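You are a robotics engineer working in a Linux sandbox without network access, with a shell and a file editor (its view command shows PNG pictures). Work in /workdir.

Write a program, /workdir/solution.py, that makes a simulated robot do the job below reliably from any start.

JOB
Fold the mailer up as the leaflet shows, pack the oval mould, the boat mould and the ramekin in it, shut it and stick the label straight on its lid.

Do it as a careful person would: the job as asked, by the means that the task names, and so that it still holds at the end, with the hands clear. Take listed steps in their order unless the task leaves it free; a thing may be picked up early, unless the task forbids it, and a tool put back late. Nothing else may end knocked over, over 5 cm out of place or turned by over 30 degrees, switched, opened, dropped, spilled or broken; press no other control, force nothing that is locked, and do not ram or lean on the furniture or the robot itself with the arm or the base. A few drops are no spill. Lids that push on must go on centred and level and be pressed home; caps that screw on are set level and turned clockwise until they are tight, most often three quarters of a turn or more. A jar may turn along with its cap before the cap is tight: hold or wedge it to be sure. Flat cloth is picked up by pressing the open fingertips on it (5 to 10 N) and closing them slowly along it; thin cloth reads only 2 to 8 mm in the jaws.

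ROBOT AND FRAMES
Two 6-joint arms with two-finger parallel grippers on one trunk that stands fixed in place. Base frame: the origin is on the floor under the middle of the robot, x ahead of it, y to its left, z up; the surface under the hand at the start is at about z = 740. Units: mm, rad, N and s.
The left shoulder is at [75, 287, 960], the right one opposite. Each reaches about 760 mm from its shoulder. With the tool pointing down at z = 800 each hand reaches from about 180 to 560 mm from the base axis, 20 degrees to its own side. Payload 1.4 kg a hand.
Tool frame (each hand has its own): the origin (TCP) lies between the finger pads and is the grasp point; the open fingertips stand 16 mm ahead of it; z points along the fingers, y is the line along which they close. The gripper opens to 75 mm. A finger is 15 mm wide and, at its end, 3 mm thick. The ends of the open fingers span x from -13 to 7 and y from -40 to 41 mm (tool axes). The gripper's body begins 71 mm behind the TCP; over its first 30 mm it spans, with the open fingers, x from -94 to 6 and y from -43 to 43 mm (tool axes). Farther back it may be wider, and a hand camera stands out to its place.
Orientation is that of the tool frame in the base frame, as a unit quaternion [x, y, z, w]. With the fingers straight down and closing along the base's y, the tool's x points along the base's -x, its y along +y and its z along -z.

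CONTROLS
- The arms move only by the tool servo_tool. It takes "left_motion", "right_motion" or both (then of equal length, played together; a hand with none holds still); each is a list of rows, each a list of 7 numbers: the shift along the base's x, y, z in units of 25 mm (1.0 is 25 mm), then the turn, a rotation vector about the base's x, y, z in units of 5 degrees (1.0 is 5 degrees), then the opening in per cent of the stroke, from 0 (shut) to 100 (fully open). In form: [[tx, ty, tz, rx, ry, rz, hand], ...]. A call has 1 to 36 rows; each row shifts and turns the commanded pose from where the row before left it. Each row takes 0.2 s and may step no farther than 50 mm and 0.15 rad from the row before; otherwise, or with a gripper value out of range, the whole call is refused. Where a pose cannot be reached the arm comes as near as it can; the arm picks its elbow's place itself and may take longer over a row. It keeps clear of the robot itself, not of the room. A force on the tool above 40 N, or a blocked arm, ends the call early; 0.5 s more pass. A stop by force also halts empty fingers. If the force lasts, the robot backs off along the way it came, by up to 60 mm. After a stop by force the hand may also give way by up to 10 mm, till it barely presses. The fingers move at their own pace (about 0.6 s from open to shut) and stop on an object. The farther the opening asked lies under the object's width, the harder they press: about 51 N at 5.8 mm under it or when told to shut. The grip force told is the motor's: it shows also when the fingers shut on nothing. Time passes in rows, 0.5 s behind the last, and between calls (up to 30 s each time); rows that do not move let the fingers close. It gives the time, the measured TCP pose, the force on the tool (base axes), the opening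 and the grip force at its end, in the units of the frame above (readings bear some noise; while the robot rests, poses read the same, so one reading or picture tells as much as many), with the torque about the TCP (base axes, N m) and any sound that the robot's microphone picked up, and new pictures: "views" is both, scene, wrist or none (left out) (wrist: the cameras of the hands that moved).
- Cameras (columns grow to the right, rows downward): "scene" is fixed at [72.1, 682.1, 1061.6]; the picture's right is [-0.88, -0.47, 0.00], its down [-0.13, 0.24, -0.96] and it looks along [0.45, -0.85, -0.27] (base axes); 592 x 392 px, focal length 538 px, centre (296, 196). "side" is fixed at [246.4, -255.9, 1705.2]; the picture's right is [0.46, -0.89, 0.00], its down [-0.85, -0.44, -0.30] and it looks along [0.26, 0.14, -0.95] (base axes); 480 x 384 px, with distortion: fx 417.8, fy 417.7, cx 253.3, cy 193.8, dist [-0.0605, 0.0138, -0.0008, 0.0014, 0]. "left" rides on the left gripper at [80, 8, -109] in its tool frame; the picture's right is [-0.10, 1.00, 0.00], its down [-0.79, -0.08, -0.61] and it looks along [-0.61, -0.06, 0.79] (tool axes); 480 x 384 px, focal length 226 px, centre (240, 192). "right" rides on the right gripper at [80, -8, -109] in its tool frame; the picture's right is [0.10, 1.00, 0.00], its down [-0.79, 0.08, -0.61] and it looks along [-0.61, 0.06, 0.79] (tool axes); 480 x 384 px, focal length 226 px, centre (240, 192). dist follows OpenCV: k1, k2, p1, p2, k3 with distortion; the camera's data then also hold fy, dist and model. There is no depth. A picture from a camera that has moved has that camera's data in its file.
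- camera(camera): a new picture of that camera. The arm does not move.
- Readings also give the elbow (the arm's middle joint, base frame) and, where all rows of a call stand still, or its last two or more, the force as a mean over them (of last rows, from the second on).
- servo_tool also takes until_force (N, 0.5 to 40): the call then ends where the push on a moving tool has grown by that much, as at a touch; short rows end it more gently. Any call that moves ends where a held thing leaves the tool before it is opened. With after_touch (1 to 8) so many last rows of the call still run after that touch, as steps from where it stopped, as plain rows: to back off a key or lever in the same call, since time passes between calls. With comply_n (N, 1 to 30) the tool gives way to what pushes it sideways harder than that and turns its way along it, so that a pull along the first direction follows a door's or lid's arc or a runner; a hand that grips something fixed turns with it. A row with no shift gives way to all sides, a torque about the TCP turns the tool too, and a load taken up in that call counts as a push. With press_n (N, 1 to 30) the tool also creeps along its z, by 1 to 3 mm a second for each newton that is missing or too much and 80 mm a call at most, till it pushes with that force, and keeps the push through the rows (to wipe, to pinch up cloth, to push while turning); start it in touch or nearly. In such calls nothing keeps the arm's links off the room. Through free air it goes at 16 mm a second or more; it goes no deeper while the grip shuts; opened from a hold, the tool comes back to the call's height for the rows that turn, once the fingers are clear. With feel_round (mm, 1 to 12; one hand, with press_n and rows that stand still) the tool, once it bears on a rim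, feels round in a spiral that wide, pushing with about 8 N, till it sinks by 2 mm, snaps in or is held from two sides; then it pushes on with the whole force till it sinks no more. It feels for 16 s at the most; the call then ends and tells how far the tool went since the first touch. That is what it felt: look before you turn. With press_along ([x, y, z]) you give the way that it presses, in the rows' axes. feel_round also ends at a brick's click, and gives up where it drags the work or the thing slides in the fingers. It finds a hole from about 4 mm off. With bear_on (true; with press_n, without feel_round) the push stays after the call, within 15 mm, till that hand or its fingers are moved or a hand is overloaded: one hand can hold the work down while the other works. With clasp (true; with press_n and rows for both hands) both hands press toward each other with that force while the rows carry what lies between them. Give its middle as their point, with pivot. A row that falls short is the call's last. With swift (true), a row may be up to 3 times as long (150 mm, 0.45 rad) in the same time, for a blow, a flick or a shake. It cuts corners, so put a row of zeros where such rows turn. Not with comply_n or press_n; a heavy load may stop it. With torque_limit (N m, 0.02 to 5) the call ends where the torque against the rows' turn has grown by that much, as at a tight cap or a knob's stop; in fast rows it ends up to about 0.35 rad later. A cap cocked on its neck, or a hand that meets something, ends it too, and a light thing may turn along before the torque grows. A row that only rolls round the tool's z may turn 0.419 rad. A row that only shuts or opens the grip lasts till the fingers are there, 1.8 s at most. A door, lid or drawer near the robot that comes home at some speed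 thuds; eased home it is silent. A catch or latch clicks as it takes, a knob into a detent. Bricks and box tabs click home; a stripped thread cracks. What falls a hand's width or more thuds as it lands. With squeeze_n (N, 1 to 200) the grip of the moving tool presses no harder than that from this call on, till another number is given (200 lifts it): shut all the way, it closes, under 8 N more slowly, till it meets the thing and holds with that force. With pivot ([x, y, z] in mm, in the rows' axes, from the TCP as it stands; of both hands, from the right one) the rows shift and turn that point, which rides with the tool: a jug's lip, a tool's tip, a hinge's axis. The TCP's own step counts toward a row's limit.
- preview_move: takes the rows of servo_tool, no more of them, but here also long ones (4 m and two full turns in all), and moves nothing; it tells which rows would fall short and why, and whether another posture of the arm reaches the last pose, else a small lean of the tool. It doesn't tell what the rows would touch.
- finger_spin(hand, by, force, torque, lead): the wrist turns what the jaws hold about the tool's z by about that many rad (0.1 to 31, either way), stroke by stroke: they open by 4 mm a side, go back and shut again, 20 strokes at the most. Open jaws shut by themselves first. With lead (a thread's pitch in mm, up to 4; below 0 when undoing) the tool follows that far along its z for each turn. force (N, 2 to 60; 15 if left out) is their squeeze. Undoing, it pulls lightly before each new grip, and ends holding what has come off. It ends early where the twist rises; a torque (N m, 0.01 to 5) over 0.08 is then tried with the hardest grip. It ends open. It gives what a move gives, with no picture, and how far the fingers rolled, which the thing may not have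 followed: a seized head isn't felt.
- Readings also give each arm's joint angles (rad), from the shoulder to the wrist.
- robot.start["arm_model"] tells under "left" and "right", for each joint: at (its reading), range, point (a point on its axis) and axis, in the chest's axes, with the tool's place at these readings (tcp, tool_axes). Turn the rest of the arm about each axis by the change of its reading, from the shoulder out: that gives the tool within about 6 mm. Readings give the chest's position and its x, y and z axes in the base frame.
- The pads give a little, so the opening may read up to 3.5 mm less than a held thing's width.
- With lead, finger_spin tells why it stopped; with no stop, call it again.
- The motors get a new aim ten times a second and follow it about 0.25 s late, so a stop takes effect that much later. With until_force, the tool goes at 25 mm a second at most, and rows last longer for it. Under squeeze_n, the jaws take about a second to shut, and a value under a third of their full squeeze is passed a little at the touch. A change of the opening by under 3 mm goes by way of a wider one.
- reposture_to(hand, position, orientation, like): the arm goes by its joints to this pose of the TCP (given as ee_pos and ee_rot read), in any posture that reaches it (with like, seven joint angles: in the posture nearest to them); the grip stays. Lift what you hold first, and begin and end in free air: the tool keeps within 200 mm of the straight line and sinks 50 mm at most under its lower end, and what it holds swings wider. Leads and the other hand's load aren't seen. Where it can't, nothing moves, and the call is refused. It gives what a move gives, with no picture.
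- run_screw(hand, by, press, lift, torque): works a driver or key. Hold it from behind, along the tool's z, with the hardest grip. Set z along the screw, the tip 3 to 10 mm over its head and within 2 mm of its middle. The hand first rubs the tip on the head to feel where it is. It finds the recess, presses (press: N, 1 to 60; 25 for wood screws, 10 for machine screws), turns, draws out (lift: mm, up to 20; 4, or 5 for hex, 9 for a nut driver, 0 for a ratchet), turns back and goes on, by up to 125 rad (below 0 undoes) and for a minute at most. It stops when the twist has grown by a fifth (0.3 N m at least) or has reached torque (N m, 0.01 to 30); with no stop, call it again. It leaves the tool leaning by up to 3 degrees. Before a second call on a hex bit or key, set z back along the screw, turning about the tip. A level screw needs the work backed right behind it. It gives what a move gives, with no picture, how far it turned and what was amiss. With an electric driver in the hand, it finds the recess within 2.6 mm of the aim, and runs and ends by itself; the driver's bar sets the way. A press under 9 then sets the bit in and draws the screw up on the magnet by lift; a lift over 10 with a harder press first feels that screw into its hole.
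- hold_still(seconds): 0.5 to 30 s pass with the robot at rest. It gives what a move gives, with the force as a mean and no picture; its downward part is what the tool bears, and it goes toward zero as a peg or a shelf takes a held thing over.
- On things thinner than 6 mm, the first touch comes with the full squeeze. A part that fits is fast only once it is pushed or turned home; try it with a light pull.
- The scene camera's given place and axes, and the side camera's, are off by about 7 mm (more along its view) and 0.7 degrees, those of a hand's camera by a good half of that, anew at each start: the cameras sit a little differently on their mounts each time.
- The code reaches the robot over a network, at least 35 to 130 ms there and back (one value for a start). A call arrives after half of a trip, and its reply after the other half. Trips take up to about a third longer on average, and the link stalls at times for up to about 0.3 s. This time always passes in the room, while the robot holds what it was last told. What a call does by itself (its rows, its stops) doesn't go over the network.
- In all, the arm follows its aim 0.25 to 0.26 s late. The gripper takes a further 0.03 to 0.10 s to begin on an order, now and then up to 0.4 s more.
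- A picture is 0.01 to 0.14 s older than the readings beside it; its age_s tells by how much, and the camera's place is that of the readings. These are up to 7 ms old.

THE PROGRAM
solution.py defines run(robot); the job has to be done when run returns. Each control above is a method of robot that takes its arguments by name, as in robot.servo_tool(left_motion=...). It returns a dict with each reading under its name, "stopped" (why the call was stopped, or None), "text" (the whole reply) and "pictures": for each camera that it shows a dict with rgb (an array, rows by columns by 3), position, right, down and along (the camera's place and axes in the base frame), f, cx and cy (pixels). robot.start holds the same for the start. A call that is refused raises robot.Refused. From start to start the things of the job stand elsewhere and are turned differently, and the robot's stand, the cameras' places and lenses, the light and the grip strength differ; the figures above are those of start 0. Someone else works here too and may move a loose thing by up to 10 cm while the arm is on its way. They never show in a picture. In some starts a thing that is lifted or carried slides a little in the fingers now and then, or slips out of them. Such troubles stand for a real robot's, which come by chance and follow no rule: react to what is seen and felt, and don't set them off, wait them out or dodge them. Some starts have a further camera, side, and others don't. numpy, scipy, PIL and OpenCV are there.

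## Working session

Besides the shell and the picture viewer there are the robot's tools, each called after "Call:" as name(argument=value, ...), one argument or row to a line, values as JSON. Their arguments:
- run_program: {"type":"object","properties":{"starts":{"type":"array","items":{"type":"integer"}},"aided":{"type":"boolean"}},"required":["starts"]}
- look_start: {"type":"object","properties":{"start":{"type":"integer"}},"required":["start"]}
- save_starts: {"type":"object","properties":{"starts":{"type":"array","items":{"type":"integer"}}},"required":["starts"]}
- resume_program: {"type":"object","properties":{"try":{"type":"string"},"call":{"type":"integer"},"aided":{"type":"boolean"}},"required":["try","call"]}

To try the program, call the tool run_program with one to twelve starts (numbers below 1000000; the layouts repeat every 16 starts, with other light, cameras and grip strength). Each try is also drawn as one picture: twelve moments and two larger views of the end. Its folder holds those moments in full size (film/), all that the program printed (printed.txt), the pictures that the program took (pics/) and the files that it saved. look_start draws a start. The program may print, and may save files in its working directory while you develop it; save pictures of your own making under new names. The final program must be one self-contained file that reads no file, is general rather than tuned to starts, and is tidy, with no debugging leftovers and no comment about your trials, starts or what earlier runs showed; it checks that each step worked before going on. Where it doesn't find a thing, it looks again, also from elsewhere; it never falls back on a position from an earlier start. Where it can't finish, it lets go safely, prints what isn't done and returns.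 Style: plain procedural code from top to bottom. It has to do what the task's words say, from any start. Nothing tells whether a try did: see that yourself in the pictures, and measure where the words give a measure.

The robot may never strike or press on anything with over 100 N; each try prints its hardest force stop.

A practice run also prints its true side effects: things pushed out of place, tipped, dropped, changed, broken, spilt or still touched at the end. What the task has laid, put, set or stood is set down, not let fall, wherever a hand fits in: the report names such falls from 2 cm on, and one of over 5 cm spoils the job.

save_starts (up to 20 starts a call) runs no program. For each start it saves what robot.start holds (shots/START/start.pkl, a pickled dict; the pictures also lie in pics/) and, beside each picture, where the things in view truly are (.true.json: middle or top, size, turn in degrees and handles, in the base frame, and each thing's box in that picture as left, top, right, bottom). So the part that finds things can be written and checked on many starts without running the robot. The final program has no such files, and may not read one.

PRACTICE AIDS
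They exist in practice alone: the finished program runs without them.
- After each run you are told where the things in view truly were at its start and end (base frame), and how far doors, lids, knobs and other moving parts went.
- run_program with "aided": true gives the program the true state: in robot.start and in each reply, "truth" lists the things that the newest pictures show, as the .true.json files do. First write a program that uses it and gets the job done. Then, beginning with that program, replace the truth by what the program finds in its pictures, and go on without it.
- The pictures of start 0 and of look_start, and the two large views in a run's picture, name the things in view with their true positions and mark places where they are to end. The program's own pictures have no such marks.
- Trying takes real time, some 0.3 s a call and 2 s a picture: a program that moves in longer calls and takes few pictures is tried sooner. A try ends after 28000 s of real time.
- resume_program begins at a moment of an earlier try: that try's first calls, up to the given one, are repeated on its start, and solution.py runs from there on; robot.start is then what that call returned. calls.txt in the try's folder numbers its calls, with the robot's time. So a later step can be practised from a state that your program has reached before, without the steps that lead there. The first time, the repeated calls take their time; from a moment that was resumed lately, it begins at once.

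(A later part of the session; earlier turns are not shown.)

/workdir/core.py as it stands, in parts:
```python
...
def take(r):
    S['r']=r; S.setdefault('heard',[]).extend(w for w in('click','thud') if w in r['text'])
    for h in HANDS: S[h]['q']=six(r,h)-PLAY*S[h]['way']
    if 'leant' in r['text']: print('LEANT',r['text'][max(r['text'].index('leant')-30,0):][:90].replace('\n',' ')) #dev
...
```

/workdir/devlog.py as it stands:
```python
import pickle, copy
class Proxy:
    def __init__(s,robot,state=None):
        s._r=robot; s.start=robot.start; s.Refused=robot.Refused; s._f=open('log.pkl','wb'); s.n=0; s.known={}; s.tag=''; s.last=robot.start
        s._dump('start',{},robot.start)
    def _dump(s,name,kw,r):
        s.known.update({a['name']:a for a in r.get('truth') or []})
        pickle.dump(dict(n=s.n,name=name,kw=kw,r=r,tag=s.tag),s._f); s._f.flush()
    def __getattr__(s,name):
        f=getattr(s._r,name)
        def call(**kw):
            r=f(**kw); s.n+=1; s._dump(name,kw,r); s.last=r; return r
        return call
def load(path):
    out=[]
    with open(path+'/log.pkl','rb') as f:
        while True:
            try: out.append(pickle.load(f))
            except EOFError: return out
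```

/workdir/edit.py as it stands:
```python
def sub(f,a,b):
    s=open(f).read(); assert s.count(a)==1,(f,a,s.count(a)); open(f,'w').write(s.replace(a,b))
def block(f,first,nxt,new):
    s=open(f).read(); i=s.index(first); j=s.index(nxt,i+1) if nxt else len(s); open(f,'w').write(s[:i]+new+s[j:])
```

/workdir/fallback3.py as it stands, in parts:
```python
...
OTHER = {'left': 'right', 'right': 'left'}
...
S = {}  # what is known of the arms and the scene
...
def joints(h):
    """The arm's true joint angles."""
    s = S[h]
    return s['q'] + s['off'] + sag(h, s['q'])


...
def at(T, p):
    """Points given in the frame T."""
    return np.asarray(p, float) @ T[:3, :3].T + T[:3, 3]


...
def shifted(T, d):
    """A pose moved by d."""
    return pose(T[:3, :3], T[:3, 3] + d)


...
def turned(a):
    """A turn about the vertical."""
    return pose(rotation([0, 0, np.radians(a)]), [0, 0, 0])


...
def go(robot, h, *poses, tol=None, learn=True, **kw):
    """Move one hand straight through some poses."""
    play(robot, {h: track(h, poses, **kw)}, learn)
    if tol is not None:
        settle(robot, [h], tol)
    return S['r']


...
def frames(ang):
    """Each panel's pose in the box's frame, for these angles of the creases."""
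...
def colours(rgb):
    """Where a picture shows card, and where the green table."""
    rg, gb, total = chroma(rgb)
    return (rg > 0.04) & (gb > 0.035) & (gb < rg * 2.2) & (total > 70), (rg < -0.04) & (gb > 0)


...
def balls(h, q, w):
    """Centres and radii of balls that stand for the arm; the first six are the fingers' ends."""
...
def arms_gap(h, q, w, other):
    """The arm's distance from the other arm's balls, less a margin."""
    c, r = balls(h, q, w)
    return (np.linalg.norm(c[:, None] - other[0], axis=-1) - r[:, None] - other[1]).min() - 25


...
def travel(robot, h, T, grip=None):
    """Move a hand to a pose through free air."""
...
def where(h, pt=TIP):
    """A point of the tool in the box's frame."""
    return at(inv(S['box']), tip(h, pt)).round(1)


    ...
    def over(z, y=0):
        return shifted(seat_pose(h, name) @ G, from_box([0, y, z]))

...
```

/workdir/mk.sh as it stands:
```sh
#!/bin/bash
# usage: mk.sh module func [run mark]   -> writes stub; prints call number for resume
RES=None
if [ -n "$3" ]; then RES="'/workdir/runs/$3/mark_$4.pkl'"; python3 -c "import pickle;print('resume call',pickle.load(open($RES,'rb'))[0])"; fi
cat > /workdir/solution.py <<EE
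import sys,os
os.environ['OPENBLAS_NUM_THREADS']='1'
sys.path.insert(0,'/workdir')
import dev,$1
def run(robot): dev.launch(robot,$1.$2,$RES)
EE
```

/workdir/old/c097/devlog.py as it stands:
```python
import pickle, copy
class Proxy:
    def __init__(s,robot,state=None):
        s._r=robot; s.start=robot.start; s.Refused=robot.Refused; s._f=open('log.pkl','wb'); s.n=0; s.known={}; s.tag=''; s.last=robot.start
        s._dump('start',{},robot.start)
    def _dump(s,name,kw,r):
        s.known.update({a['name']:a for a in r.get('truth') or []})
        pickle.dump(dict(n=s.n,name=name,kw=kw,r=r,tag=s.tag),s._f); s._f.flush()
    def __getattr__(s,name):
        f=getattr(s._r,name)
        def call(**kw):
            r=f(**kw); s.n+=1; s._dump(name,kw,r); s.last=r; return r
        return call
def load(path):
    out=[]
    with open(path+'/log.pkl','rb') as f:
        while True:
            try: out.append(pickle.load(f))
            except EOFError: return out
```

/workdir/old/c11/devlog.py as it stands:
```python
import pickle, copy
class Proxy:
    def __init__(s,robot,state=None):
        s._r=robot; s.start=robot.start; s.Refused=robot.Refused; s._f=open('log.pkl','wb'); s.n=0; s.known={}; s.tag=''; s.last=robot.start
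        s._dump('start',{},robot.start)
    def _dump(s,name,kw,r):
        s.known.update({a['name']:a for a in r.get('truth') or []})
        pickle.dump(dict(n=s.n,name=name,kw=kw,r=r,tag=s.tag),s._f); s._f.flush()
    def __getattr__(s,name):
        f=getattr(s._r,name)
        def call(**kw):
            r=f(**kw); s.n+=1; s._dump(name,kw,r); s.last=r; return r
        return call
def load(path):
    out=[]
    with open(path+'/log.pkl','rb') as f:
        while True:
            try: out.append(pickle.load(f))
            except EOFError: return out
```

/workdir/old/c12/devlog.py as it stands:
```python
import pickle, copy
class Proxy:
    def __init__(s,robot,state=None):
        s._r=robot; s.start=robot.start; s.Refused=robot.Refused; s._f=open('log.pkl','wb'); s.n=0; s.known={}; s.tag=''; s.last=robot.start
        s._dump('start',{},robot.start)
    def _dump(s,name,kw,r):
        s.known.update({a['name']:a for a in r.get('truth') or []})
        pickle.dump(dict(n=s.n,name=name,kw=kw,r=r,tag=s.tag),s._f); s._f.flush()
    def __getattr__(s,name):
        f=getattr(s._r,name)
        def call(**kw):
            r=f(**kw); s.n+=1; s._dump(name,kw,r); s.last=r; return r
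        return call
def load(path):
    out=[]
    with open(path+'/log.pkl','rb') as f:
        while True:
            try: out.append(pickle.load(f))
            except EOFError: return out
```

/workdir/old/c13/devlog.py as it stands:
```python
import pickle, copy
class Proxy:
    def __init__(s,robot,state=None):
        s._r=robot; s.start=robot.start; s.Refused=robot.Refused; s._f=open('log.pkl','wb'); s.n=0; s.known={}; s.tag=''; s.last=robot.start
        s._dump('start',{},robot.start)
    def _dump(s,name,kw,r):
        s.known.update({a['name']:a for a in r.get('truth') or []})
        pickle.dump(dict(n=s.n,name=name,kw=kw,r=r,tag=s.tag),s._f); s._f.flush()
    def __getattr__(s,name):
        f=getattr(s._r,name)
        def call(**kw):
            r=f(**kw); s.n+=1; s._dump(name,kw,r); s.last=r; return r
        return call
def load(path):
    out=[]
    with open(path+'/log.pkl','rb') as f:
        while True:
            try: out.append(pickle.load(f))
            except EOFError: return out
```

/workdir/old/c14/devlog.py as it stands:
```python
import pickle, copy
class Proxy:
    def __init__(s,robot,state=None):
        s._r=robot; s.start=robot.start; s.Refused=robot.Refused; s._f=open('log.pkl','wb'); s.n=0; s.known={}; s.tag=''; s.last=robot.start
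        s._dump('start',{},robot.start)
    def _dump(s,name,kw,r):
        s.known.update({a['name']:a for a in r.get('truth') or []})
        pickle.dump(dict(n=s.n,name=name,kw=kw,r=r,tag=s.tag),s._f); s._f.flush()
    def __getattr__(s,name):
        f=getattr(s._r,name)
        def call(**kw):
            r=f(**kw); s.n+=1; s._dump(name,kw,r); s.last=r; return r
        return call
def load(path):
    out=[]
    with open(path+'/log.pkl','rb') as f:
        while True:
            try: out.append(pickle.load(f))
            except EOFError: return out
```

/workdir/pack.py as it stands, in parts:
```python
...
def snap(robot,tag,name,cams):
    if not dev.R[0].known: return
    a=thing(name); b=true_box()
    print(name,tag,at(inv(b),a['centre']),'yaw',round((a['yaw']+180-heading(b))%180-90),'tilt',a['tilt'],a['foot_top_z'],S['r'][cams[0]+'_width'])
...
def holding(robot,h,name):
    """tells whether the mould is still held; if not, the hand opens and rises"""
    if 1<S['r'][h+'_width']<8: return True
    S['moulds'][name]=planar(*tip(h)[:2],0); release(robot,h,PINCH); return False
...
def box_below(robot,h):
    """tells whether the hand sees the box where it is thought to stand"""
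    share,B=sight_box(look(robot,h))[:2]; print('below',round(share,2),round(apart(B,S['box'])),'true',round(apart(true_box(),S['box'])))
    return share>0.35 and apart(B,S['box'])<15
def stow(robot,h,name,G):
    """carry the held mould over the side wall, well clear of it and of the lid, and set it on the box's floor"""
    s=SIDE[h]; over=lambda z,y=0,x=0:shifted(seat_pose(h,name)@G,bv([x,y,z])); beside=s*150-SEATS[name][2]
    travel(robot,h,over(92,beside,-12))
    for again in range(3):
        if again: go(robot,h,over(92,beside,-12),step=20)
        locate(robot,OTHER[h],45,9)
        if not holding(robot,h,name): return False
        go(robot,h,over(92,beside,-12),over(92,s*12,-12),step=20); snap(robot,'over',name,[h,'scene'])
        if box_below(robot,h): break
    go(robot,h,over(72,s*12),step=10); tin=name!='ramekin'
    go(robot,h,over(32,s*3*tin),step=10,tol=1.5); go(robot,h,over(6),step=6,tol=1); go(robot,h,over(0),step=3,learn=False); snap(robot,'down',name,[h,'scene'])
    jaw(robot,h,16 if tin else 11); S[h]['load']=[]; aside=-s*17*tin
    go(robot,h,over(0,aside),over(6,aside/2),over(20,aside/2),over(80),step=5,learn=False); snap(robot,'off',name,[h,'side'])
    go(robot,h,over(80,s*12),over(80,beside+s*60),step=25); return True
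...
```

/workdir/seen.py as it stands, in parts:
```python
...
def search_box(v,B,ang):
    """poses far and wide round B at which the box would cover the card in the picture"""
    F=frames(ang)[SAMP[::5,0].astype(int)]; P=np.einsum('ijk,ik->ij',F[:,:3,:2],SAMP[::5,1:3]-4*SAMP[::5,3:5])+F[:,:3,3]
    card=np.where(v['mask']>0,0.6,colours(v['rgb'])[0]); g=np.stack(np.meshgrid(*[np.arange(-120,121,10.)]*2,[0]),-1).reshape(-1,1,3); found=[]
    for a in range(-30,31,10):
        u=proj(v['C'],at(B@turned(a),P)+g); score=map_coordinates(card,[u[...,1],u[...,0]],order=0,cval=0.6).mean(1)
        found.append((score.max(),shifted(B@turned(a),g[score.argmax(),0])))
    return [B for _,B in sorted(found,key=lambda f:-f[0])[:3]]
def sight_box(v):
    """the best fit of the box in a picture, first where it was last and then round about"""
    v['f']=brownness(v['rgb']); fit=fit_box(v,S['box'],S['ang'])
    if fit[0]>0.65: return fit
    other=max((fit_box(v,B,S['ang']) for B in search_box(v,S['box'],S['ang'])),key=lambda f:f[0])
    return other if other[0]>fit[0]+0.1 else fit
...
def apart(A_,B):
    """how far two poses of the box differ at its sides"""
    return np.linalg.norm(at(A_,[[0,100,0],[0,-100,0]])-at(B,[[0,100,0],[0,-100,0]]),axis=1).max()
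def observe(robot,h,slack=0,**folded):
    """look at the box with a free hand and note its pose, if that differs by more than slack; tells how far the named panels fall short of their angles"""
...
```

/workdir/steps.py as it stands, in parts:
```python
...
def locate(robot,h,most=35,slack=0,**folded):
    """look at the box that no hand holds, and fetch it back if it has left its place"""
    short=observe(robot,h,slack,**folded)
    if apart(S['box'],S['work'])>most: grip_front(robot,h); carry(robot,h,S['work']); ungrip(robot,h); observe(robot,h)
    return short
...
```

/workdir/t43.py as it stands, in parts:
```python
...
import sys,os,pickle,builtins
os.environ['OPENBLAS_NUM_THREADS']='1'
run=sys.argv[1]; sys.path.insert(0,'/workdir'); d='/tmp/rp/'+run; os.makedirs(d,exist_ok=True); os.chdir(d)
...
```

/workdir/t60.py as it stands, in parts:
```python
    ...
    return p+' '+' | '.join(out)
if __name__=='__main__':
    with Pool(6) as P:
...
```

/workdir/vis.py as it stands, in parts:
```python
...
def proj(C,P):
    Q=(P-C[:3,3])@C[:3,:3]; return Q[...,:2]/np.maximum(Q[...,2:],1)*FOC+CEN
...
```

```bash
cd /workdir; cat > t63.py <<'E'
import devlog,glob,numpy as np
from PIL import Image,ImageDraw
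for p in ('runs/120_start154','runs/120_start161','runs/120_start164','runs/116_start112'):
    L=devlog.load(p); lines=open(p+'/out.txt').read().split('\n')
    for e in L:
        s=e['r'].get('stopped')
        if s and 'left the tool' not in s:
            n=e['n']; print(p,n,s[:200])
            for x in L[n-2:n+2]: print('   ',x['n'],[k+str(len(v)) for k,v in x['kw'].items() if 'motion' in k],[(x['r'].get(h+'_ee_pos'),x['r'].get(h+'_ft_force'),x['r'].get(h+'_width')) for h in('left',)],x['r'].get('right_ee_pos'),x['r'].get('left_joint angles'))
            print('\n'.join('      '+l[:130] for l in lines if l.split() and l.split()[0].isdigit() and n-8<=int(l.split()[0])<=n+4))
ims=[]
for p,a,b in(('runs/120_start162',470,483),('runs/120_start161',436,460),('runs/120_start163',486,494)):
    for e in devlog.load(p)[a:b]:
        if e['name']=='camera':
            im=Image.fromarray(np.uint8(list(e['r']['pictures'].values())[0]['rgb'])); ImageDraw.Draw(im).text((5,5),p[-3:]+' %d '%e['n']+e['kw']['camera'],fill=(255,255,0)); ims.append(im.resize((360,288)))
W=Image.new('RGB',(1440,288*((len(ims)+3)//4)))
for i,im in enumerate(ims): W.paste(im,(360*(i%4),288*(i//4)))
W.save('m.png')
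E
python3 t63.py
```

```text
runs/120_start154 107 stopped in row 3 (right hand): the force on the tool passed its limit at 40 N (the readings are from after the stop); the commanded pose is now the measured one
    105 ['left_motion4'] [([383.6, 41.3, 790.1], [-7.0, 4.2, 9.4], 19.3)] [403.4, -51.3, 749.9] [0.75, 0.525, 0.0, 2.009, 0.178, 1.573, -0.789]
    106 ['left_motion3'] [([385.0, 41.0, 785.8], [-7.1, 3.7, 11.9], 16.5)] [403.5, -51.4, 749.9] [0.749, 0.543, 0.0, 1.998, 0.18, 1.569, -0.796]
    107 ['left_motion3'] [([385.6, 40.6, 785.2], [-2.8, 1.0, 4.4], 15.2)] [409.3, -49.4, 755.3] [0.747, 0.545, 0.0, 1.997, 0.178, 1.567, -0.798]
    108 ['right_motion3'] [([385.7, 40.5, 785.6], [-1.9, 1.7, 3.7], 15.2)] [404.1, -52.8, 748.4] [0.747, 0.545, 0.0, 1.997, 0.178, 1.569, -0.798]
      103 more 113 r 41 N 4.5 [-9.3, 2.1, 3.5] back=27 front=119 @[384.0, 3.0, 741.0] 1 t0
      104 more 129 r 54 N 7.5 [-8.2, 3.5, 3.9] front=134 @[385.0, 4.0, 741.0] 0 t0
      105 more 138 r 57 N 7.5 [-7.0, 4.2, 9.4] Lfear=-14 Rfear=-14 front=142 @[386.0, 4.0, 741.0] 0 t0
      106 more 142 r 56 N 7.5 [-7.1, 3.7, 11.9] Lfear=-26 Rfear=-26 front=146 @[386.0, 4.0, 741.0] -1 t0
      107 STOP stopped in row 3 (right hand): the force on the tool passed its limit at 40 N (the reading
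      108 more 144 r 57 N 7.5 [-1.9, 1.7, 3.7] Lfear=-30 Rfear=-30 @[386.0, 4.0, 741.0] -1 t0
      109 more 149 r 56 N 10.5 [-4.6, 4.9, 15.0] Lfear=-50 Rfear=-50 front=153 @[386.0, 4.0, 741.0] -1 t0
      110 more 156 r 56 N 10.5 [-4.1, 2.2, 13.6] Lfear=-75 Rfear=-75 front=160 @[386.0, 4.0, 741.0] -1 t0
      111 more 157 r 55 N 10.5 [-5.0, 2.7, 18.1] Lfear=-77 Rfear=-77 @[386.0, 4.0, 741.0] -1 t0
runs/120_start161 106 stopped in row 3 (right hand): the force on the tool passed its limit at 40 N (the readings are from after the stop); the commanded pose is now the measured one
    104 ['left_motion3'] [([371.9, 46.8, 783.0], [-9.8, 4.0, 5.9], 19.0)] [399.9, -56.7, 756.1] [0.764, 0.541, 0.0, 2.0, 0.241, 1.574, -0.815]
    105 ['left_motion3'] [([373.5, 46.7, 781.4], [-9.6, 4.9, 7.8], 17.7)] [400.2, -56.7, 756.1] [0.759, 0.55, 0.0, 1.991, 0.243, 1.571, -0.815]
    106 ['left_motion3'] [([372.9, 47.2, 780.6], [-1.5, 0.3, 3.9], 16.3)] [405.1, -54.6, 762.5] [0.759, 0.55, 0.0, 1.993, 0.243, 1.569, -0.819]
    107 ['right_motion3'] [([372.8, 47.0, 780.7], [-2.1, 2.0, 4.1], 16.2)] [400.0, -56.4, 755.6] [0.759, 0.55, 0.0, 1.993, 0.243, 1.569, -0.819]
      101 more 116 r 42 N 4.5 [-7.9, 3.1, 3.7] back=27 front=120 @[379.0, 2.0, 741.0] 1 t0
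      102 more 122 r 41 N 4.5 [-7.9, 3.1, 3.2] front=126 @[380.0, 3.0, 741.0] 1 t0
      103 more 131 r 43 N 4.5 [-7.9, 4.2, 2.8] Louter=0 front=134 @[380.0, 3.0, 741.0] 0 t0
      104 more 135 r 43 N 4.5 [-9.8, 4.0, 5.9] Lfear=-4 Rfear=-4 front=137 @[381.0, 3.0, 741.0] 0 t0
      105 more 138 r 45 N 4.5 [-9.6, 4.9, 7.8] Lfear=-10 Rfear=-10 front=140 @[382.0, 3.0, 741.0] 0 t0
      106 STOP stopped in row 3 (right hand): the force on the tool passed its limit at 40 N (the reading
      107 more 140 r 45 N 4.5 [-2.1, 2.0, 4.1] Lfear=-12 Rfear=-12 @[383.0, 3.0, 741.0] -1 t0
      108 more 144 r 45 N 7.5 [-13.2, 5.2, 12.3] Lfear=-21 Rfear=-21 front=145 @[383.0, 3.0, 741.0] -1 t0
      109 more 146 r 47 N 7.5 [-11.4, 3.0, 13.9] Lfear=-28 Rfear=-28 front=147 @[383.0, 3.0, 741.0] -1 t0
      110 more 148 r 47 N 10.5 [-10.5, 4.6, 16.2] Lfear=-40 Rfear=-40 front=151 @[383.0, 3.0, 741.0] -1 t0
runs/120_start164 172 stopped in row 3 (right hand): the force on the tool passed its limit at 40 N (the readings are from after the stop); the commanded pose is now the measured one
    170 ['left_motion3'] [([373.7, 42.9, 782.3], [-7.9, 3.8, 8.1], 17.0)] [397.2, -49.0, 749.3] [0.759, 0.531, 0.0, 2.03, 0.188, 1.543, -0.885]
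    171 ['left_motion3'] [([375.5, 43.1, 780.4], [-9.9, 3.8, 11.8], 17.0)] [397.2, -49.0, 749.2] [0.756, 0.539, 0.0, 2.025, 0.187, 1.545, -0.885]
    172 ['left_motion3'] [([376.2, 42.9, 780.5], [-2.0, 0.0, 4.4], 16.4)] [400.9, -46.1, 754.8] [0.754, 0.539, 0.0, 2.025, 0.183, 1.541, -0.887]
    173 ['right_motion3'] [([376.1, 42.7, 780.7], [-2.3, 2.2, 4.1], 16.4)] [395.9, -48.4, 748.5] [0.754, 0.539, 0.0, 2.025, 0.185, 1.541, -0.887]
      166 more 117 r 45 N 4.5 [-8.2, 2.9, 2.9] front=114 @[384.0, 10.0, 741.0] 2 t0
      167 more 124 r 46 N 4.5 [-7.2, 2.4, 3.7] front=122 @[384.0, 10.0, 741.0] 2 t0
      168 more 133 r 47 N 4.5 [-7.8, 1.7, 3.4] front=132 @[385.0, 10.0, 741.0] 1 t0
      169 more 137 r 47 N 4.5 [-9.1, 5.7, 7.6] Lfear=-5 Rfear=-5 front=137 @[385.0, 10.0, 741.0] 1 t0
      170 more 140 r 47 N 4.5 [-7.9, 3.8, 8.1] Lfear=-8 Rfear=-8 @[385.0, 10.0, 741.0] 1 t0
      171 more 141 r 47 N 7.5 [-9.9, 3.8, 11.8] Lfear=-14 Rfear=-14 front=142 @[385.0, 10.0, 741.0] 1 t0
      172 STOP stopped in row 3 (right hand): the force on the tool passed its limit at 40 N (the reading
      173 more 142 r 48 N 10.5 [-2.3, 2.2, 4.1] Lfear=-18 Rfear=-18 @[386.0, 10.0, 741.0] 1 t0
      174 more 143 r 50 N 13.5 [-5.6, 0.9, 15.5] Lfear=-23 Rfear=-23 front=145 @[386.0, 10.0, 741.0] 1 t0
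      175 more 145 r 50 N 16.5 [-4.6, 0.2, 18.6] Lfear=-33 Rfear=-33 front=148 @[386.0, 10.0, 741.0] 1 t0
      176 more 153 r 48 N 19.5 [-9.2, -0.1, 14.8] Lfear=-70 Rfear=-70 front=159 @[386.0, 10.0, 741.0] 1 t0
runs/116_start112 437 stopped in row 7 (left hand): the force on the tool passed its limit at 40 N (the readings are from after the stop); the commanded pose is now the measured one
    435 ['left_motion4'] [([318.3, 271.4, 766.0], [-0.2, -2.7, 2.8], 28.2)] [357.2, -197.7, 880.3] [0.312, 0.192, 0.0, 2.742, -0.147, 2.131, 1.382]
    436 ['left_motion7'] [([318.0, 271.2, 758.2], [-1.3, -1.2, 10.2], 28.2)] [357.2, -197.8, 880.5] [0.312, 0.236, 0.0, 2.752, -0.208, 2.133, 1.382]
    437 ['left_motion9'] [([317.7, 268.1, 758.3], [-0.9, -0.4, 3.6], 28.2)] [357.3, -197.6, 880.5] [0.312, 0.23, 0.0, 2.749, -0.195, 2.115, 1.382]
    438 ['left_motion1'] [([317.7, 268.0, 758.4], [-0.6, 0.8, 2.1], 2.5)] [357.3, -197.6, 880.5] [0.314, 0.23, 0.0, 2.749, -0.195, 2.115, 1.382]
      430 pick 35 0.69 [ 1.4 -2.1] 0
      434 pick 0 0.89 [0.2 0.6] 0
      436 near [ 0.8 -0.2  1.9]
      437 STOP stopped in row 7 (left hand): the force on the tool passed its limit at 40 N (the readings
      437 near [0. 0. 0.]
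      437 boat at [-54.5 257.1   8. ] yaw 62 tilt 0 [740.0, 757.0] 28.2
      439 boat up [-56.5 259.1  43. ] yaw 59 tilt 3 [773.0, 794.0] 2.5
      439 swing left [0, 0, 0] 3 [15, 9]
```

View /workdir/m.png

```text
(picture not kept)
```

```bash
cd /workdir && cmp solution.py fallback3.py && echo safe; cat seen.py | cut -c1-260; grep -n "^def take\|^def view_of\|^def look" -A4 core.py vis.py cal.py | cut -c1-220; grep -o "[a-z_]*='take_reading'\|[a-z_]*='view_of'" texts.py; grep -n "def edge_points" -A14 vis.py | cut -c1-240
```

```text
safe
from ops import *
from room import *
import pickle
VIEW=key((18,18,45),[-50,100,130])
OUT=key((10,40,45),[-20,190,130])
def brownness(rgb):
    a=balanced(rgb); return np.minimum(a[...,0]-a[...,2],4*(a[...,0]-a[...,1]))
def fit_box(v,B,ang):
    """the box's pose that matches its outline in a picture: the share of the outline that does, the pose, the folds and the camera in the box's frame"""
    names=NAMES[1:]; start=np.array([ang.get(n,0.) for n in names]); x=np.zeros(9+len(names))
    spread=np.r_[8,8,4,[0.3]*3,[1.5]*3,[7 if ang.get(n) else 3 for n in names]]; moved=lambda x:B@pose(rotv([0,0,np.radians(x[2])]),[x[0],x[1],0])
    model=lambda x:(frames(dict(zip(names,start+x[9:]))),inv(moved(x))@nudge(v['C'],x[3:9]))
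    for reach in(18,14,10,7,5,3,2,2):
        m=match_edges(v,*model(x),reach); w=2/reach/np.sqrt(1+(edge_gaps(*model(x),m)/(reach/3))**2)
        x=solve(lambda x:np.r_[edge_gaps(*model(x),m)*w,x/spread],x,1,0.01)
    return (np.abs(edge_gaps(*model(x),m))<1).sum()/max(m[4],60),moved(x),dict(zip(names,start+x[9:])),model(x)[1]
def search_box(v,B,ang):
    """poses far and wide round B at which the box would cover the card in the picture"""
    F=frames(ang)[SAMP[::5,0].astype(int)]; P=np.einsum('ijk,ik->ij',F[:,:3,:2],SAMP[::5,1:3]-4*SAMP[::5,3:5])+F[:,:3,3]
    card=np.where(v['mask']>0,0.6,colours(v['rgb'])[0]); g=np.stack(np.meshgrid(*[np.arange(-120,121,10.)]*2,[0]),-1).reshape(-1,1,3); found=[]
    for a in range(-30,31,10):
        u=proj(v['C'],at(B@turned(a),P)+g); score=map_coordinates(card,[u[...,1],u[...,0]],order=0,cval=0.6).mean(1)
        found.append((score.max(),shifted(B@turned(a),g[score.argmax(),0])))
    return [B for _,B in sorted(found,key=lambda f:-f[0])[:3]]
def sight_box(v):
    """the best fit of the box in a picture, first where it was last and then round about"""
    v['f']=brownness(v['rgb']); fit=fit_box(v,S['box'],S['ang'])
    if fit[0]>0.65: return fit
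    other=max((fit_box(v,B,S['ang']) for B in search_box(v,S['box'],S['ang'])),key=lambda f:f[0])
    return other if other[0]>fit[0]+0.1 else fit
def silhouette(C,ang):
    mask=np.zeros((384,480),np.uint8)
    draw_hulls(mask,C,[at(T,np.c_[poly,np.full(len(poly),THICK/2)]) for T,poly in zip(frames(ang),POLY)]); return mask
def fold_seen(v,fit,name):
    """a panel's angle: as fitted, unless card shows where it would stand at a smaller one"""
    _,_,ang,C=fit; votes=np.where(colours(v['rgb'])[0],1,-2)*(cv2.dilate(silhouette(C,ang),np.ones((7,7)))|v['mask']==0)
    return max([(100,ang[name])]+[((votes*silhouette(C,{**ang,name:a})).sum(),a) for a in np.arange(-60,ang[name],5.)])[1]
def apart(A_,B):
    """how far two poses of the box differ at its sides"""
    return np.linalg.norm(at(A_,[[0,100,0],[0,-100,0]])-at(B,[[0,100,0],[0,-100,0]]),axis=1).max()
def observe(robot,h,slack=0,**folded):
    """look at the box with a free hand and note its pose, if that differs by more than slack; tells how far the named panels fall short of their angles"""
    S['ang'].update(folded); run_keys(robot,h,OUT,step=25,still=0); before=S['box']
    for k in(VIEW,mv(VIEW,0,30,70),mv(VIEW,-20,80,110)):
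        run_keys(robot,h,k); v=look(robot,h); fit=sight_box(v)
        if fit[0]>0.35: break
    audit(robot,v,fit,folded)
    if fit[0]<=0.35: raise RuntimeError('the mailer is not to be seen')
    far=apart(fit[1],before); S.update(view=v,fit=fit)
    if far>30: go(robot,h,raised(S[h]['aim'],120))
    if far>slack: S['box']=fit[1]
    run_keys(robot,h,*[mv(OUT,z=120)]*int(far>30),OUT,step=25,still=0)
    return max([a-fold_seen(v,fit,name) for name,a in folded.items()],default=0)
def audit(robot,v,fit,folded):
    share,B,ang,_=fit; d=inv(S['box'])@B; out=dict(v=v,B0=S['box'],a0=dict(S['ang']),folded=folded); text=''
    if dev.R[0].known and 'G' in S:
        Bt=S['G']@true_box(); e=inv(Bt)@B; out.update(B=Bt,ang=angles()); text=f"err {e[:2,3]} {heading(e):.1f} "
    print('obs',v['h'],round(share,2),'moved',d[:2,3],round(heading(d),1),text,*[f'{n}={fold_seen(v,fit,n):.0f}' for n in folded],*[f'{n}~{a:.0f}' for n,a in ang.items() if abs(a-S['ang'].get(n,0))>9])
    pickle.dump(out,open(f'obs{dev.R[0].n:03d}.pkl','wb'))
core.py:61:def take(r):
core.py-62-    S['r']=r; S.setdefault('heard',[]).extend(w for w in('click','thud') if w in r['text'])
core.py-63-    for h in HANDS: S[h]['q']=six(r,h)-PLAY*S[h]['way']
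core.py-64-    if 'leant' in r['text']: print('LEANT',r['text'][max(r['text'].index('leant')-30,0):][:90].replace('\n',' ')) #dev
core.py-65-def rows_for(plan,n):
--
cal.py:13:def view_of(h,pic):
cal.py-14-    M=S[h].get('mount',MOUNT[h]); C=true_pose(h)@M
cal.py-15-    own=np.zeros((384,480),np.uint8); draw_hulls(own,M,hand_hulls(S['r'][h+'_width']))
cal.py-16-    mask=cv2.dilate(own,np.ones((9,9) if 'mount' in S[h] else (25,25))); mask[:4]=mask[-4:]=1; mask[:,:4]=mask[:,-4:]=1
cal.py-17-    other=np.zeros_like(own); draw_hulls(other,C,arm_hulls(OTHER[h])); mask|=cv2.dilate(other,np.ones((9,9)))
--
cal.py:19:def look(robot,h):
cal.py-20-    for _ in range(5):
cal.py-21-        before=six(S['r'],h); take(robot.hold_still(seconds=0.5))
cal.py-22-        if np.abs(six(S['r'],h)-before).max()<0.006: break
cal.py-23-    r=robot.camera(camera=h); return view_of(h,r['pictures'][h])
take='take_reading'
72:def edge_points(F,C):
73-    """model edge samples that show against something that is not card"""
74-    i=SAMP[:,0].astype(int); T=F[i]; o=C[:3,3]
75-    up=np.einsum('ij,ij->i',o-T[:,:3,3],T[:,:3,2])>THICK/2
76-    loc=np.c_[SAMP[:,1:3],up*THICK]; P=np.einsum('ijk,ik->ij',T[:,:3,:3],loc)+T[:,:3,3]
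77-    N=np.einsum('ijk,ik->ij',T[:,:3,:2],SAMP[:,3:5]); u=proj(C,P); t=proj(C,P+np.cross(T[:,:3,2],N))-u
78-    t/=np.linalg.norm(t,axis=1)[:,None]+1e-9; n=np.c_[-t[:,1],t[:,0]]; across=((proj(C,P+N)-u)*n).sum(1); n*=np.sign(across)[:,None]
79-    depth=(P-o)@C[:3,2]
80-    hit=cast(F,o,rays(C,u)); hit[i,np.arange(len(i))]=np.inf
81-    seen=(hit.min(0)>depth-8)&(depth>15)&(np.abs(across)*depth/FOC>0.12)
82-    behind=cast(F,o,rays(C,u+n*(1.5+2.5*FOC/np.maximum(depth,15))[:,None])).min(0)
83-    slot=np.arange(len(i))>=len(i)-10
84-    return i,loc,u,n,seen,np.isfinite(behind)&~slot,depth
85-def find_edges(f,u,n,reach):
86-    s=np.arange(-reach-1.5,reach+1.51,0.5); Q=u[:,None]+n[:,None]*s[None,:,None]
```

```bash
cd /workdir && nproc && cat > t64.py <<'E'
import os,sys
os.environ['OPENBLAS_NUM_THREADS']='1'
import pickle,glob,time,seen
from seen import *
from multiprocessing import Pool
cv2.setNumThreads(1)
def make(inn,out,w):
    def search(v,B,ang):
        F=frames(ang)[SAMP[::5,0].astype(int)]; P=np.concatenate([np.einsum('ijk,ik->ij',F[:,:3,:2],SAMP[::5,1:3]+d*SAMP[::5,3:5])+F[:,:3,3] for d in(inn,out)])
        card=np.where(v['mask']>0,0.6,colours(v['rgb'])[0]); g=np.stack(np.meshgrid(*[np.arange(-120,121,10.)]*2,[0]),-1).reshape(-1,1,3); found=[]
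        for a in range(-30,31,10):
            u=proj(v['C'],at(B@turned(a),P)+g); score=map_coordinates(card,[u[...,1],u[...,0]],order=0,cval=0.6)@np.repeat([1,-w],len(F))
            found.append((score.max(),shifted(B@turned(a),g[score.argmax(),0])))
        return [B for _,B in sorted(found,key=lambda f:-f[0])[:3]]
    return search
WAYS={'old':make(-4,10,0),'a':make(-4,10,0.5),'b':make(-6,12,1)}
def one(job):
    p,seed=job; o=pickle.load(open(p,'rb')); rng=np.random.default_rng(seed); B0=o['B0']
    if seed: a=rng.uniform(0,6.3); B0=shifted(o['B']@turned(rng.uniform(-15,15)),rng.uniform(25,100)*np.array([np.cos(a),np.sin(a),0]))
    S.update(box=B0,ang=o['a0']); r=[]
    for n,f in WAYS.items():
        seen.search_box=f; t=time.time(); fit=sight_box(o['v']); r.append((round(fit[0],2),round(apart(fit[1],o['B'])),round(time.time()-t,1)))
    return p,seed,round(apart(B0,o['B'])),r
if __name__=='__main__':
    real=sorted(glob.glob('runs/120_start16[012]/obs4[2-8]*.pkl')); every=sorted(glob.glob('runs/116_*/obs*.pkl')); print(len(real),len(every))
    with Pool(os.cpu_count()) as P:
        for x in P.map(one,[(p,0) for p in real]):
            if x[2]>25: print(x)
        R=P.map(one,[(p,k+1) for k,p in enumerate(every[::3])])
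    for i,n in enumerate(WAYS): print(n,'good',sum(x[3][i][0]>0.35 and x[3][i][1]<15 for x in R),'false',sum(x[3][i][0]>0.35 and x[3][i][1]>=15 for x in R),'lost',sum(x[3][i][0]<=0.35 for x in R),'time',np.mean([x[3][i][2] for x in R]))
    for x in R:
        if any(s<=0.35 or e>=15 for s,e,_ in x[3][1:]): print(x)
E
time timeout 560 python3 t64.py
```

```text
2
14 499
('runs/120_start160/obs425.pkl', 0, 68, [(np.float64(0.73), 2, 0.8), (np.float64(0.72), 3, 0.8), (np.float64(0.72), 3, 0.8)])
('runs/120_start161/obs443.pkl', 0, 68, [(np.float64(0.37), 96, 0.6), (np.float64(0.6), 2, 0.7), (np.float64(0.6), 2, 0.8)])
('runs/120_start161/obs458.pkl', 0, 96, [(np.float64(0.84), 2, 0.7), (np.float64(0.84), 2, 0.5), (np.float64(0.84), 2, 0.5)])
('runs/120_start162/obs482.pkl', 0, 87, [(np.float64(0.18), 58, 0.5), (np.float64(0.81), 4, 0.5), (np.float64(0.8), 5, 0.5)])
old good 153 false 2 lost 12 time 0.5389221556886228
a good 167 false 0 lost 0 time 0.5407185628742516
b good 167 false 0 lost 0 time 0.5425149700598803
real	2m25.949s
user	4m33.397s
sys	0m10.848s
```

```bash
cd /workdir && cat > e61.py <<'E'
from edit import *
block('seen.py',"def search_box(","        found.append(",'''def search_box(v,B,ang):
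    """poses far and wide round B at which the picture shows card just inside the box's outline and none just outside"""
    F=frames(ang)[SAMP[::5,0].astype(int)]; P=np.concatenate([np.einsum('ijk,ik->ij',F[:,:3,:2],SAMP[::5,1:3]+d*SAMP[::5,3:5])+F[:,:3,3] for d in(-4,10)])
    card=np.where(v['mask']>0,0.6,colours(v['rgb'])[0]); g=np.stack(np.meshgrid(*[np.arange(-120,121,10.)]*2,[0]),-1).reshape(-1,1,3); found=[]
    for a in range(-30,31,10):
        u=proj(v['C'],at(B@turned(a),P)+g); score=map_coordinates(card,[u[...,1],u[...,0]],order=0,cval=0.6)@np.repeat([1,-0.5],len(F))
''')
block('pack.py',"    travel(robot,h,over(92,beside,-12))","    go(robot,h,over(72,s*12)",'''    travel(robot,h,over(92,beside,-12))
    for again in range(3):
        locate(robot,OTHER[h],45,9)
        if again: observe(robot,h)
        if not holding(robot,h,name): return False
        go(robot,h,over(92,beside,-12),over(92,s*12,-12),step=20); snap(robot,'over',name,[h,'scene'])
        if again==2 or box_below(robot,h): break
        go(robot,h,over(92,beside,-12),step=20)
''')
E
python3 e61.py; grep -n "def fold_front" -A22 steps.py | cut -c1-250; grep -n "def fold_walls" -A14 steps.py | cut -c1-250; grep -n "def overbend" -A16 *.py | grep -v "^final\|^fallback\|^solution\|^e[0-9]" | cut -c1-250; cat > t65.py <<'E'
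import devlog,glob,pickle,core
from job import *
for p in sorted(glob.glob('runs/120_*'))+sorted(glob.glob('runs/116_*'))[:8]:
    L=devlog.load(p); end,s=pickle.load(open(p+'/mark_front.pkl','rb')); S.clear(); S.update(s); out=[]
    ns=[int(l.split()[0]) for l in open(p+'/out.txt') if ' more ' in l and int(l.split()[0])<end]
    for n in [ns[0]-4]+ns:
        r=L[n]['r']; take(r); g=arms_gap(L_:='left',joints('left'),r['left_width'],balls('right',joints('right'),0))
        out.append(f"{np.linalg.norm(r['right_ft_force']):.0f}/{g:.0f}"+'!'*bool(r['stopped']))
    print(p[5:],L[ns[0]]['r']['right_ft_force'],L[ns[len(ns)//2-1]]['r']['right_ft_force'],*out)
E
python3 t65.py
```

```text
20:def fold_front(robot):
21-    """fold the front wall, which the left fingers straddle"""
22-    N=push(robot,L,[frontkey(t,1) for t in(72,72,95,115)],3,side=-1,most=4.5); angle=overbend(robot,L,frontkey,-1,-51.5,112,N,0)
23-    run_keys(robot,L,*[frontkey(t) for t in(max(angle-8,110),110,90,70)],key((18,20,90),[-80,24,80],25),key((18,25,60),[-60,110,120]),side=-1,step=15); P('off')
24-    return angle
25-def lidkey(t):
26-    c,s=cs(t); dn=7*s+35*max(c,0); r=ramp(t,[30,145],[170,166])
27-    return key((ramp(t,[30,90],[20,0]),ramp(t,[50,90],[52,45]),ramp(t,[100,145],[0,30])),[51.5+r*c+dn*s,43,1.5+r*s-dn*c])
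28-def backkey(b,N=0,outward=0,r=47):
29-    c,s=cs(b); d=ramp(r,[50,170],[3,6])
30-    return key((0,ramp(r,[47,170],[15,45]),ramp(r,[47,170],[45,23])),[51.5+r*c+d*s,ramp(r,[47,170],[35,43]),1.5+r*s-d*c],0,(outward*c-N*s,0,outward*s+N*c))
31-HOLD=key((0,40,0),[-20,136,3])
32-def fold_back(robot):
33-    """swing the lid over from behind, then slide down to the back wall and press that nearly flat"""
34-    k=lidkey(20); out=np.r_[0,0,0,0,40,14,0,0,0,0]
35-    run_keys(robot,R,key((8,35,0),[30,150,90]),key((20,42,0),[170,165,130]),k+out*2,k+out,step=25); P('by',at_box(R))
36-    run_keys(robot,R,k+out,k,*[lidkey(t) for t in np.linspace(30,135,11)],step=15); P('lid',at_box(R))
37-    run_keys(robot,R,lidkey(135),backkey(135,1,0,130),backkey(135,2,-0.5,80),step=15)
38-    steer(robot,R,[backkey(135,2,-0.5,80),backkey(135,2.5,-1,62),backkey(135,3,-1,50)],0,40,log=lambda n:P(n,at_box(R)))
39-    angle=overbend(robot,R,backkey,0,51.5,134,6,0.12)
40-    run_keys(robot,R,backkey(max(angle-4,140)),*[backkey(135,r=r) for r in(47,80,130)],*[lidkey(t) for t in np.linspace(135,80,6)],step=20); P('back')
41-    run_keys(robot,R,lidkey(80),lidkey(80)+out*2,key((0,45,0),[100,175,120]),step=25); P('off')
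42-    return angle
147:def fold_walls(robot):
148-    observe(robot,R,front=68,back=27); press(robot,R,(8,35,0),[22,50],21); astride=key((18,20,90),[-88,24,38],45)
149-    for _ in range(3):
150-        angle=fold_front(robot); observe(robot,L,front=84,fearL=-38,fearR=-38)
151-        if angle>150: break
152-        run_keys(robot,L,mv(astride,0,40,80),mv(astride,z=50),astride,side=-1,step=15)
153-    else: raise RuntimeError('the front wall does not stay up')
154-    press(robot,L,HOLD[:3],HOLD[3:5],22); run_keys(robot,R,key((8,35,0),[22,50,20]),key((8,35,0),[30,90,70]),step=25); mark('front')
155-    S['ang'].update(bearL=-38,bearR=-38)
156-    for least in(154,152,150,147):
157-        angle=fold_back(robot)
158-        if observe(robot,R,back=87)<8 and angle>least: mark('back'); return
159-    raise RuntimeError('the back wall does not stay up')
160-def fold_ear(robot,h,sg):
161-    name=('bear' if sg>0 else 'fear')+h[0].upper()
--
--
--
--
--
--
steps.py:9:def overbend(robot,h,keyat,side,hinge,angle,N,inward):
steps.py-10-    """press a wall nearly flat into the box, so that it springs back to upright, the fingertip keeping near its top; tells how far it went"""
steps.py-11-    r,stuck=47,0
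steps.py-12-    for _ in range(24):
steps.py-13-        k=keyat(angle+8,N,np.clip(0.4*(47-r),-0.2*N,0.3*N)-inward*N); play(robot,{h:path(h,[k],side,still=2)})
steps.py-14-        x,_,z=at_box(h,side)-0.3*k[7:]-[hinge,0,1.5]; before,angle,r=angle,np.degrees(np.arctan2(z,x*np.sign(hinge)))%360+2,np.hypot(x,z)
steps.py-15-        P('more',round(angle),'r',round(r),'N',round(N,1),S['r'][h+'_ft_force'])
steps.py-16-        if angle<before+3: stuck+=N>=24; N=min(N+3,24)
steps.py-17-        if not 30<r<64: return 0
steps.py-18-        if not 90<angle<157 or stuck>2: break
steps.py-19-    return angle
steps.py-20-def fold_front(robot):
steps.py-21-    """fold the front wall, which the left fingers straddle"""
steps.py-22-    N=push(robot,L,[frontkey(t,1) for t in(72,72,95,115)],3,side=-1,most=4.5); angle=overbend(robot,L,frontkey,-1,-51.5,112,N,0)
steps.py-23-    run_keys(robot,L,*[frontkey(t) for t in(max(angle-8,110),110,90,70)],key((18,20,90),[-80,24,80],25),key((18,25,60),[-60,110,120]),side=-1,step=15); P('off')
steps.py-24-    return angle
steps.py-25-def lidkey(t):
120_start138 [1.1, -1.3, 24.1] [0.0, -1.1, 24.3] 24/44 24/24 24/21 24/18 24/16 24/14 26/13 24/12 26/8 24/6 25/7 24/7 26/7 25/7 25/7 25/7
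120_start154 [2.2, -0.4, 24.5] [-2.6, -1.0, 27.4] 24/45 25/23 24/23 25/18 26/15 28/17 27/11 26/8 27/7 26/6 27/6 27/5
120_start160 [-3.4, -3.2, 25.3] [-4.1, -3.9, 25.0] 27/45 26/23 26/19 26/17 26/16 26/15 26/14 25/13 25/11 25/10 25/6 25/6
120_start161 [0.6, -0.1, 22.9] [-0.3, -3.4, 26.5] 23/46 23/24 23/22 23/20 23/18 22/17 26/17 26/14 27/13 27/11 26/8 26/7 25/7 27/7 27/7 26/8 25/8 26/8
120_start162 [-1.6, -2.5, 25.6] [-1.4, -1.2, 26.2] 25/47 26/25 26/23 25/20 26/18 27/17 27/17 25/15 26/14 26/13 26/12 26/8 25/6 25/6 25/5 25/5 25/5
120_start163 [-0.9, -2.2, 24.5] [-0.1, -2.6, 23.9] 23/43 25/23 25/22 24/19 25/17 25/15 24/13 25/13 23/11 24/10 25/9 25/5 24/4
120_start164 [-0.8, -0.3, 22.7] [0.9, -2.6, 25.5] 23/49 23/26 23/24 23/20 22/18 23/18 23/17 26/16 26/15 26/13 26/8 25/7 27/6 25/6 26/6 26/7
120_start165 [0.2, -0.9, 23.5] [-0.6, -0.7, 23.8] 24/48 24/26 25/23 23/21 25/18 24/17 24/16 24/15 24/13 24/12 23/11 24/7 24/6
116_start110 [-1.5, -2.5, 25.3] [-2.1, -1.6, 27.1] 26/43 25/24 26/20 26/18 26/16 25/14 25/13 25/13 27/12 26/10 26/6 26/5 26/4 26/4 26/3 26/3 26/4
116_start111 [-2.2, -4.7, 24.2] [-2.5, -5.1, 23.7] 25/45 25/23 24/21 24/18 24/14 24/14 24/14 24/13 24/12 24/11 24/10 23/9 23/8 23/7 24/4 23/2
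116_start112 [0.4, -2.8, 25.7] [-0.2, -2.9, 26.1] 25/47 26/23 26/20 26/18 26/16 27/15 25/14 26/13 26/12 26/9 25/7 25/7 25/7 25/6 26/7 26/7 26/7
116_start113 [-0.8, 1.9, 22.6] [-0.3, 1.2, 22.6] 23/48 23/26 22/22 22/20 22/20 22/19 22/18 22/17 23/15 23/14 23/10 21/9 23/9 23/9 21/9 22/9 21/9 23/9
116_start114 [1.0, -1.1, 23.9] [1.1, -1.1, 23.5] 24/49 24/26 25/24 25/22 24/20 25/18 25/17 25/16 24/15 25/13 24/12 25/8 24/7 24/6 24/6 25/6 24/6
116_start115 [0.8, -1.6, 23.2] [0.7, -2.0, 23.5] 23/45 23/24 24/21 23/17 22/16 24/15 23/14 22/13 22/11 23/9 22/6 22/5
116_start116 [-0.6, -1.2, 24.2] [0.9, -1.1, 23.3] 23/47 24/24 24/21 24/17 25/16 23/15 24/14 24/13 23/12 24/8 23/6 24/7 24/6 24/6 24/6 23/7 25/7
116_start117 [0.9, -0.6, 24.2] [-0.6, -2.5, 25.2] 24/47 24/25 25/23 24/19 24/17 25/16 25/16 24/14 23/12 25/11 24/7 23/6
```

```bash
cd /workdir && ./mk.sh x4 run; python3 -c "import x4" && python3 build.py && diff fallback3.py final.py
```

```text
UNDEFINED trouble
UNDEFINED y
UNDEFINED z
UNDEFINED x
UNDEFINED i
UNDEFINED n
UNDEFINED n
UNDEFINED poly
UNDEFINED side
UNDEFINED back
UNDEFINED along
dropped ['campose'] dropped ['rob'] dropped ['A'] dropped ['true_box'] dropped ['angles'] dropped ['sync'] dropped ['trace'] dropped ['W'] dropped ['thing'] 
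lines 2839
1445c1445,1447
<     """Poses far and wide round B at which the box would cover the card in the picture."""
---
>     """Poses far and wide round B at which the picture shows card just inside the box's outline and none just
>     outside.
>     """
1447c1449,1450
<     P = np.einsum('ijk,ik->ij', F[:, :3, :2], OUTLINE[::5, 1:3] - 4 * OUTLINE[::5, 3:5]) + F[:, :3, 3]
---
>     P = np.concatenate([np.einsum('ijk,ik->ij', F[:, :3, :2], OUTLINE[::5, 1:3] + d * OUTLINE[::5, 3:5]) + F[:, :3, 3]
>                         for d in (-4, 10)])
1453c1456
<         score = map_coordinates(card, [u[..., 1], u[..., 0]], order=0, cval=0.6).mean(1)
---
>         score = map_coordinates(card, [u[..., 1], u[..., 0]], order=0, cval=0.6) @ np.repeat([1, -0.5], len(F))
1792c1795
< def locate(robot, h, most=35, **folded):
---
> def locate(robot, h, most=35, slack=0, **folded):
1794c1797
<     short = observe(robot, h, **folded)
---
>     short = observe(robot, h, slack, **folded)
2358a2362,2367
> def box_below(robot, h):
>     """Tells whether the hand sees the box where it is thought to stand."""
>     share, B = sight_box(look(robot, h))[:2]
>     return share > 0.35 and apart(B, S['box']) < 15
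> 
> 
2360c2369
<     """Carry the held mould over the side wall and set it on the box's floor."""
---
>     """Carry the held mould over the side wall, well clear of it and of the lid, and set it on the box's floor."""
2363,2364c2372,2373
<     def over(z, y=0):
<         return shifted(seat_pose(h, name) @ G, from_box([0, y, z]))
---
>     def over(z, y=0, x=0):
>         return shifted(seat_pose(h, name) @ G, from_box([x, y, z]))
2367,2371c2376,2387
<     travel(robot, h, over(72, beside))
<     observe(robot, OTHER[h], slack=9)
<     if not holding(robot, h, name):
<         return False
<     go(robot, h, over(72, s * 12), step=20)
---
>     travel(robot, h, over(92, beside, -12))
>     for again in range(3):
>         locate(robot, OTHER[h], 45, 9)
>         if again:
>             observe(robot, h)
>         if not holding(robot, h, name):
>             return False
>         go(robot, h, over(92, beside, -12), over(92, s * 12, -12), step=20)
>         if again == 2 or box_below(robot, h):
>             break
>         go(robot, h, over(92, beside, -12), step=20)
>     go(robot, h, over(72, s * 12), step=10)
```

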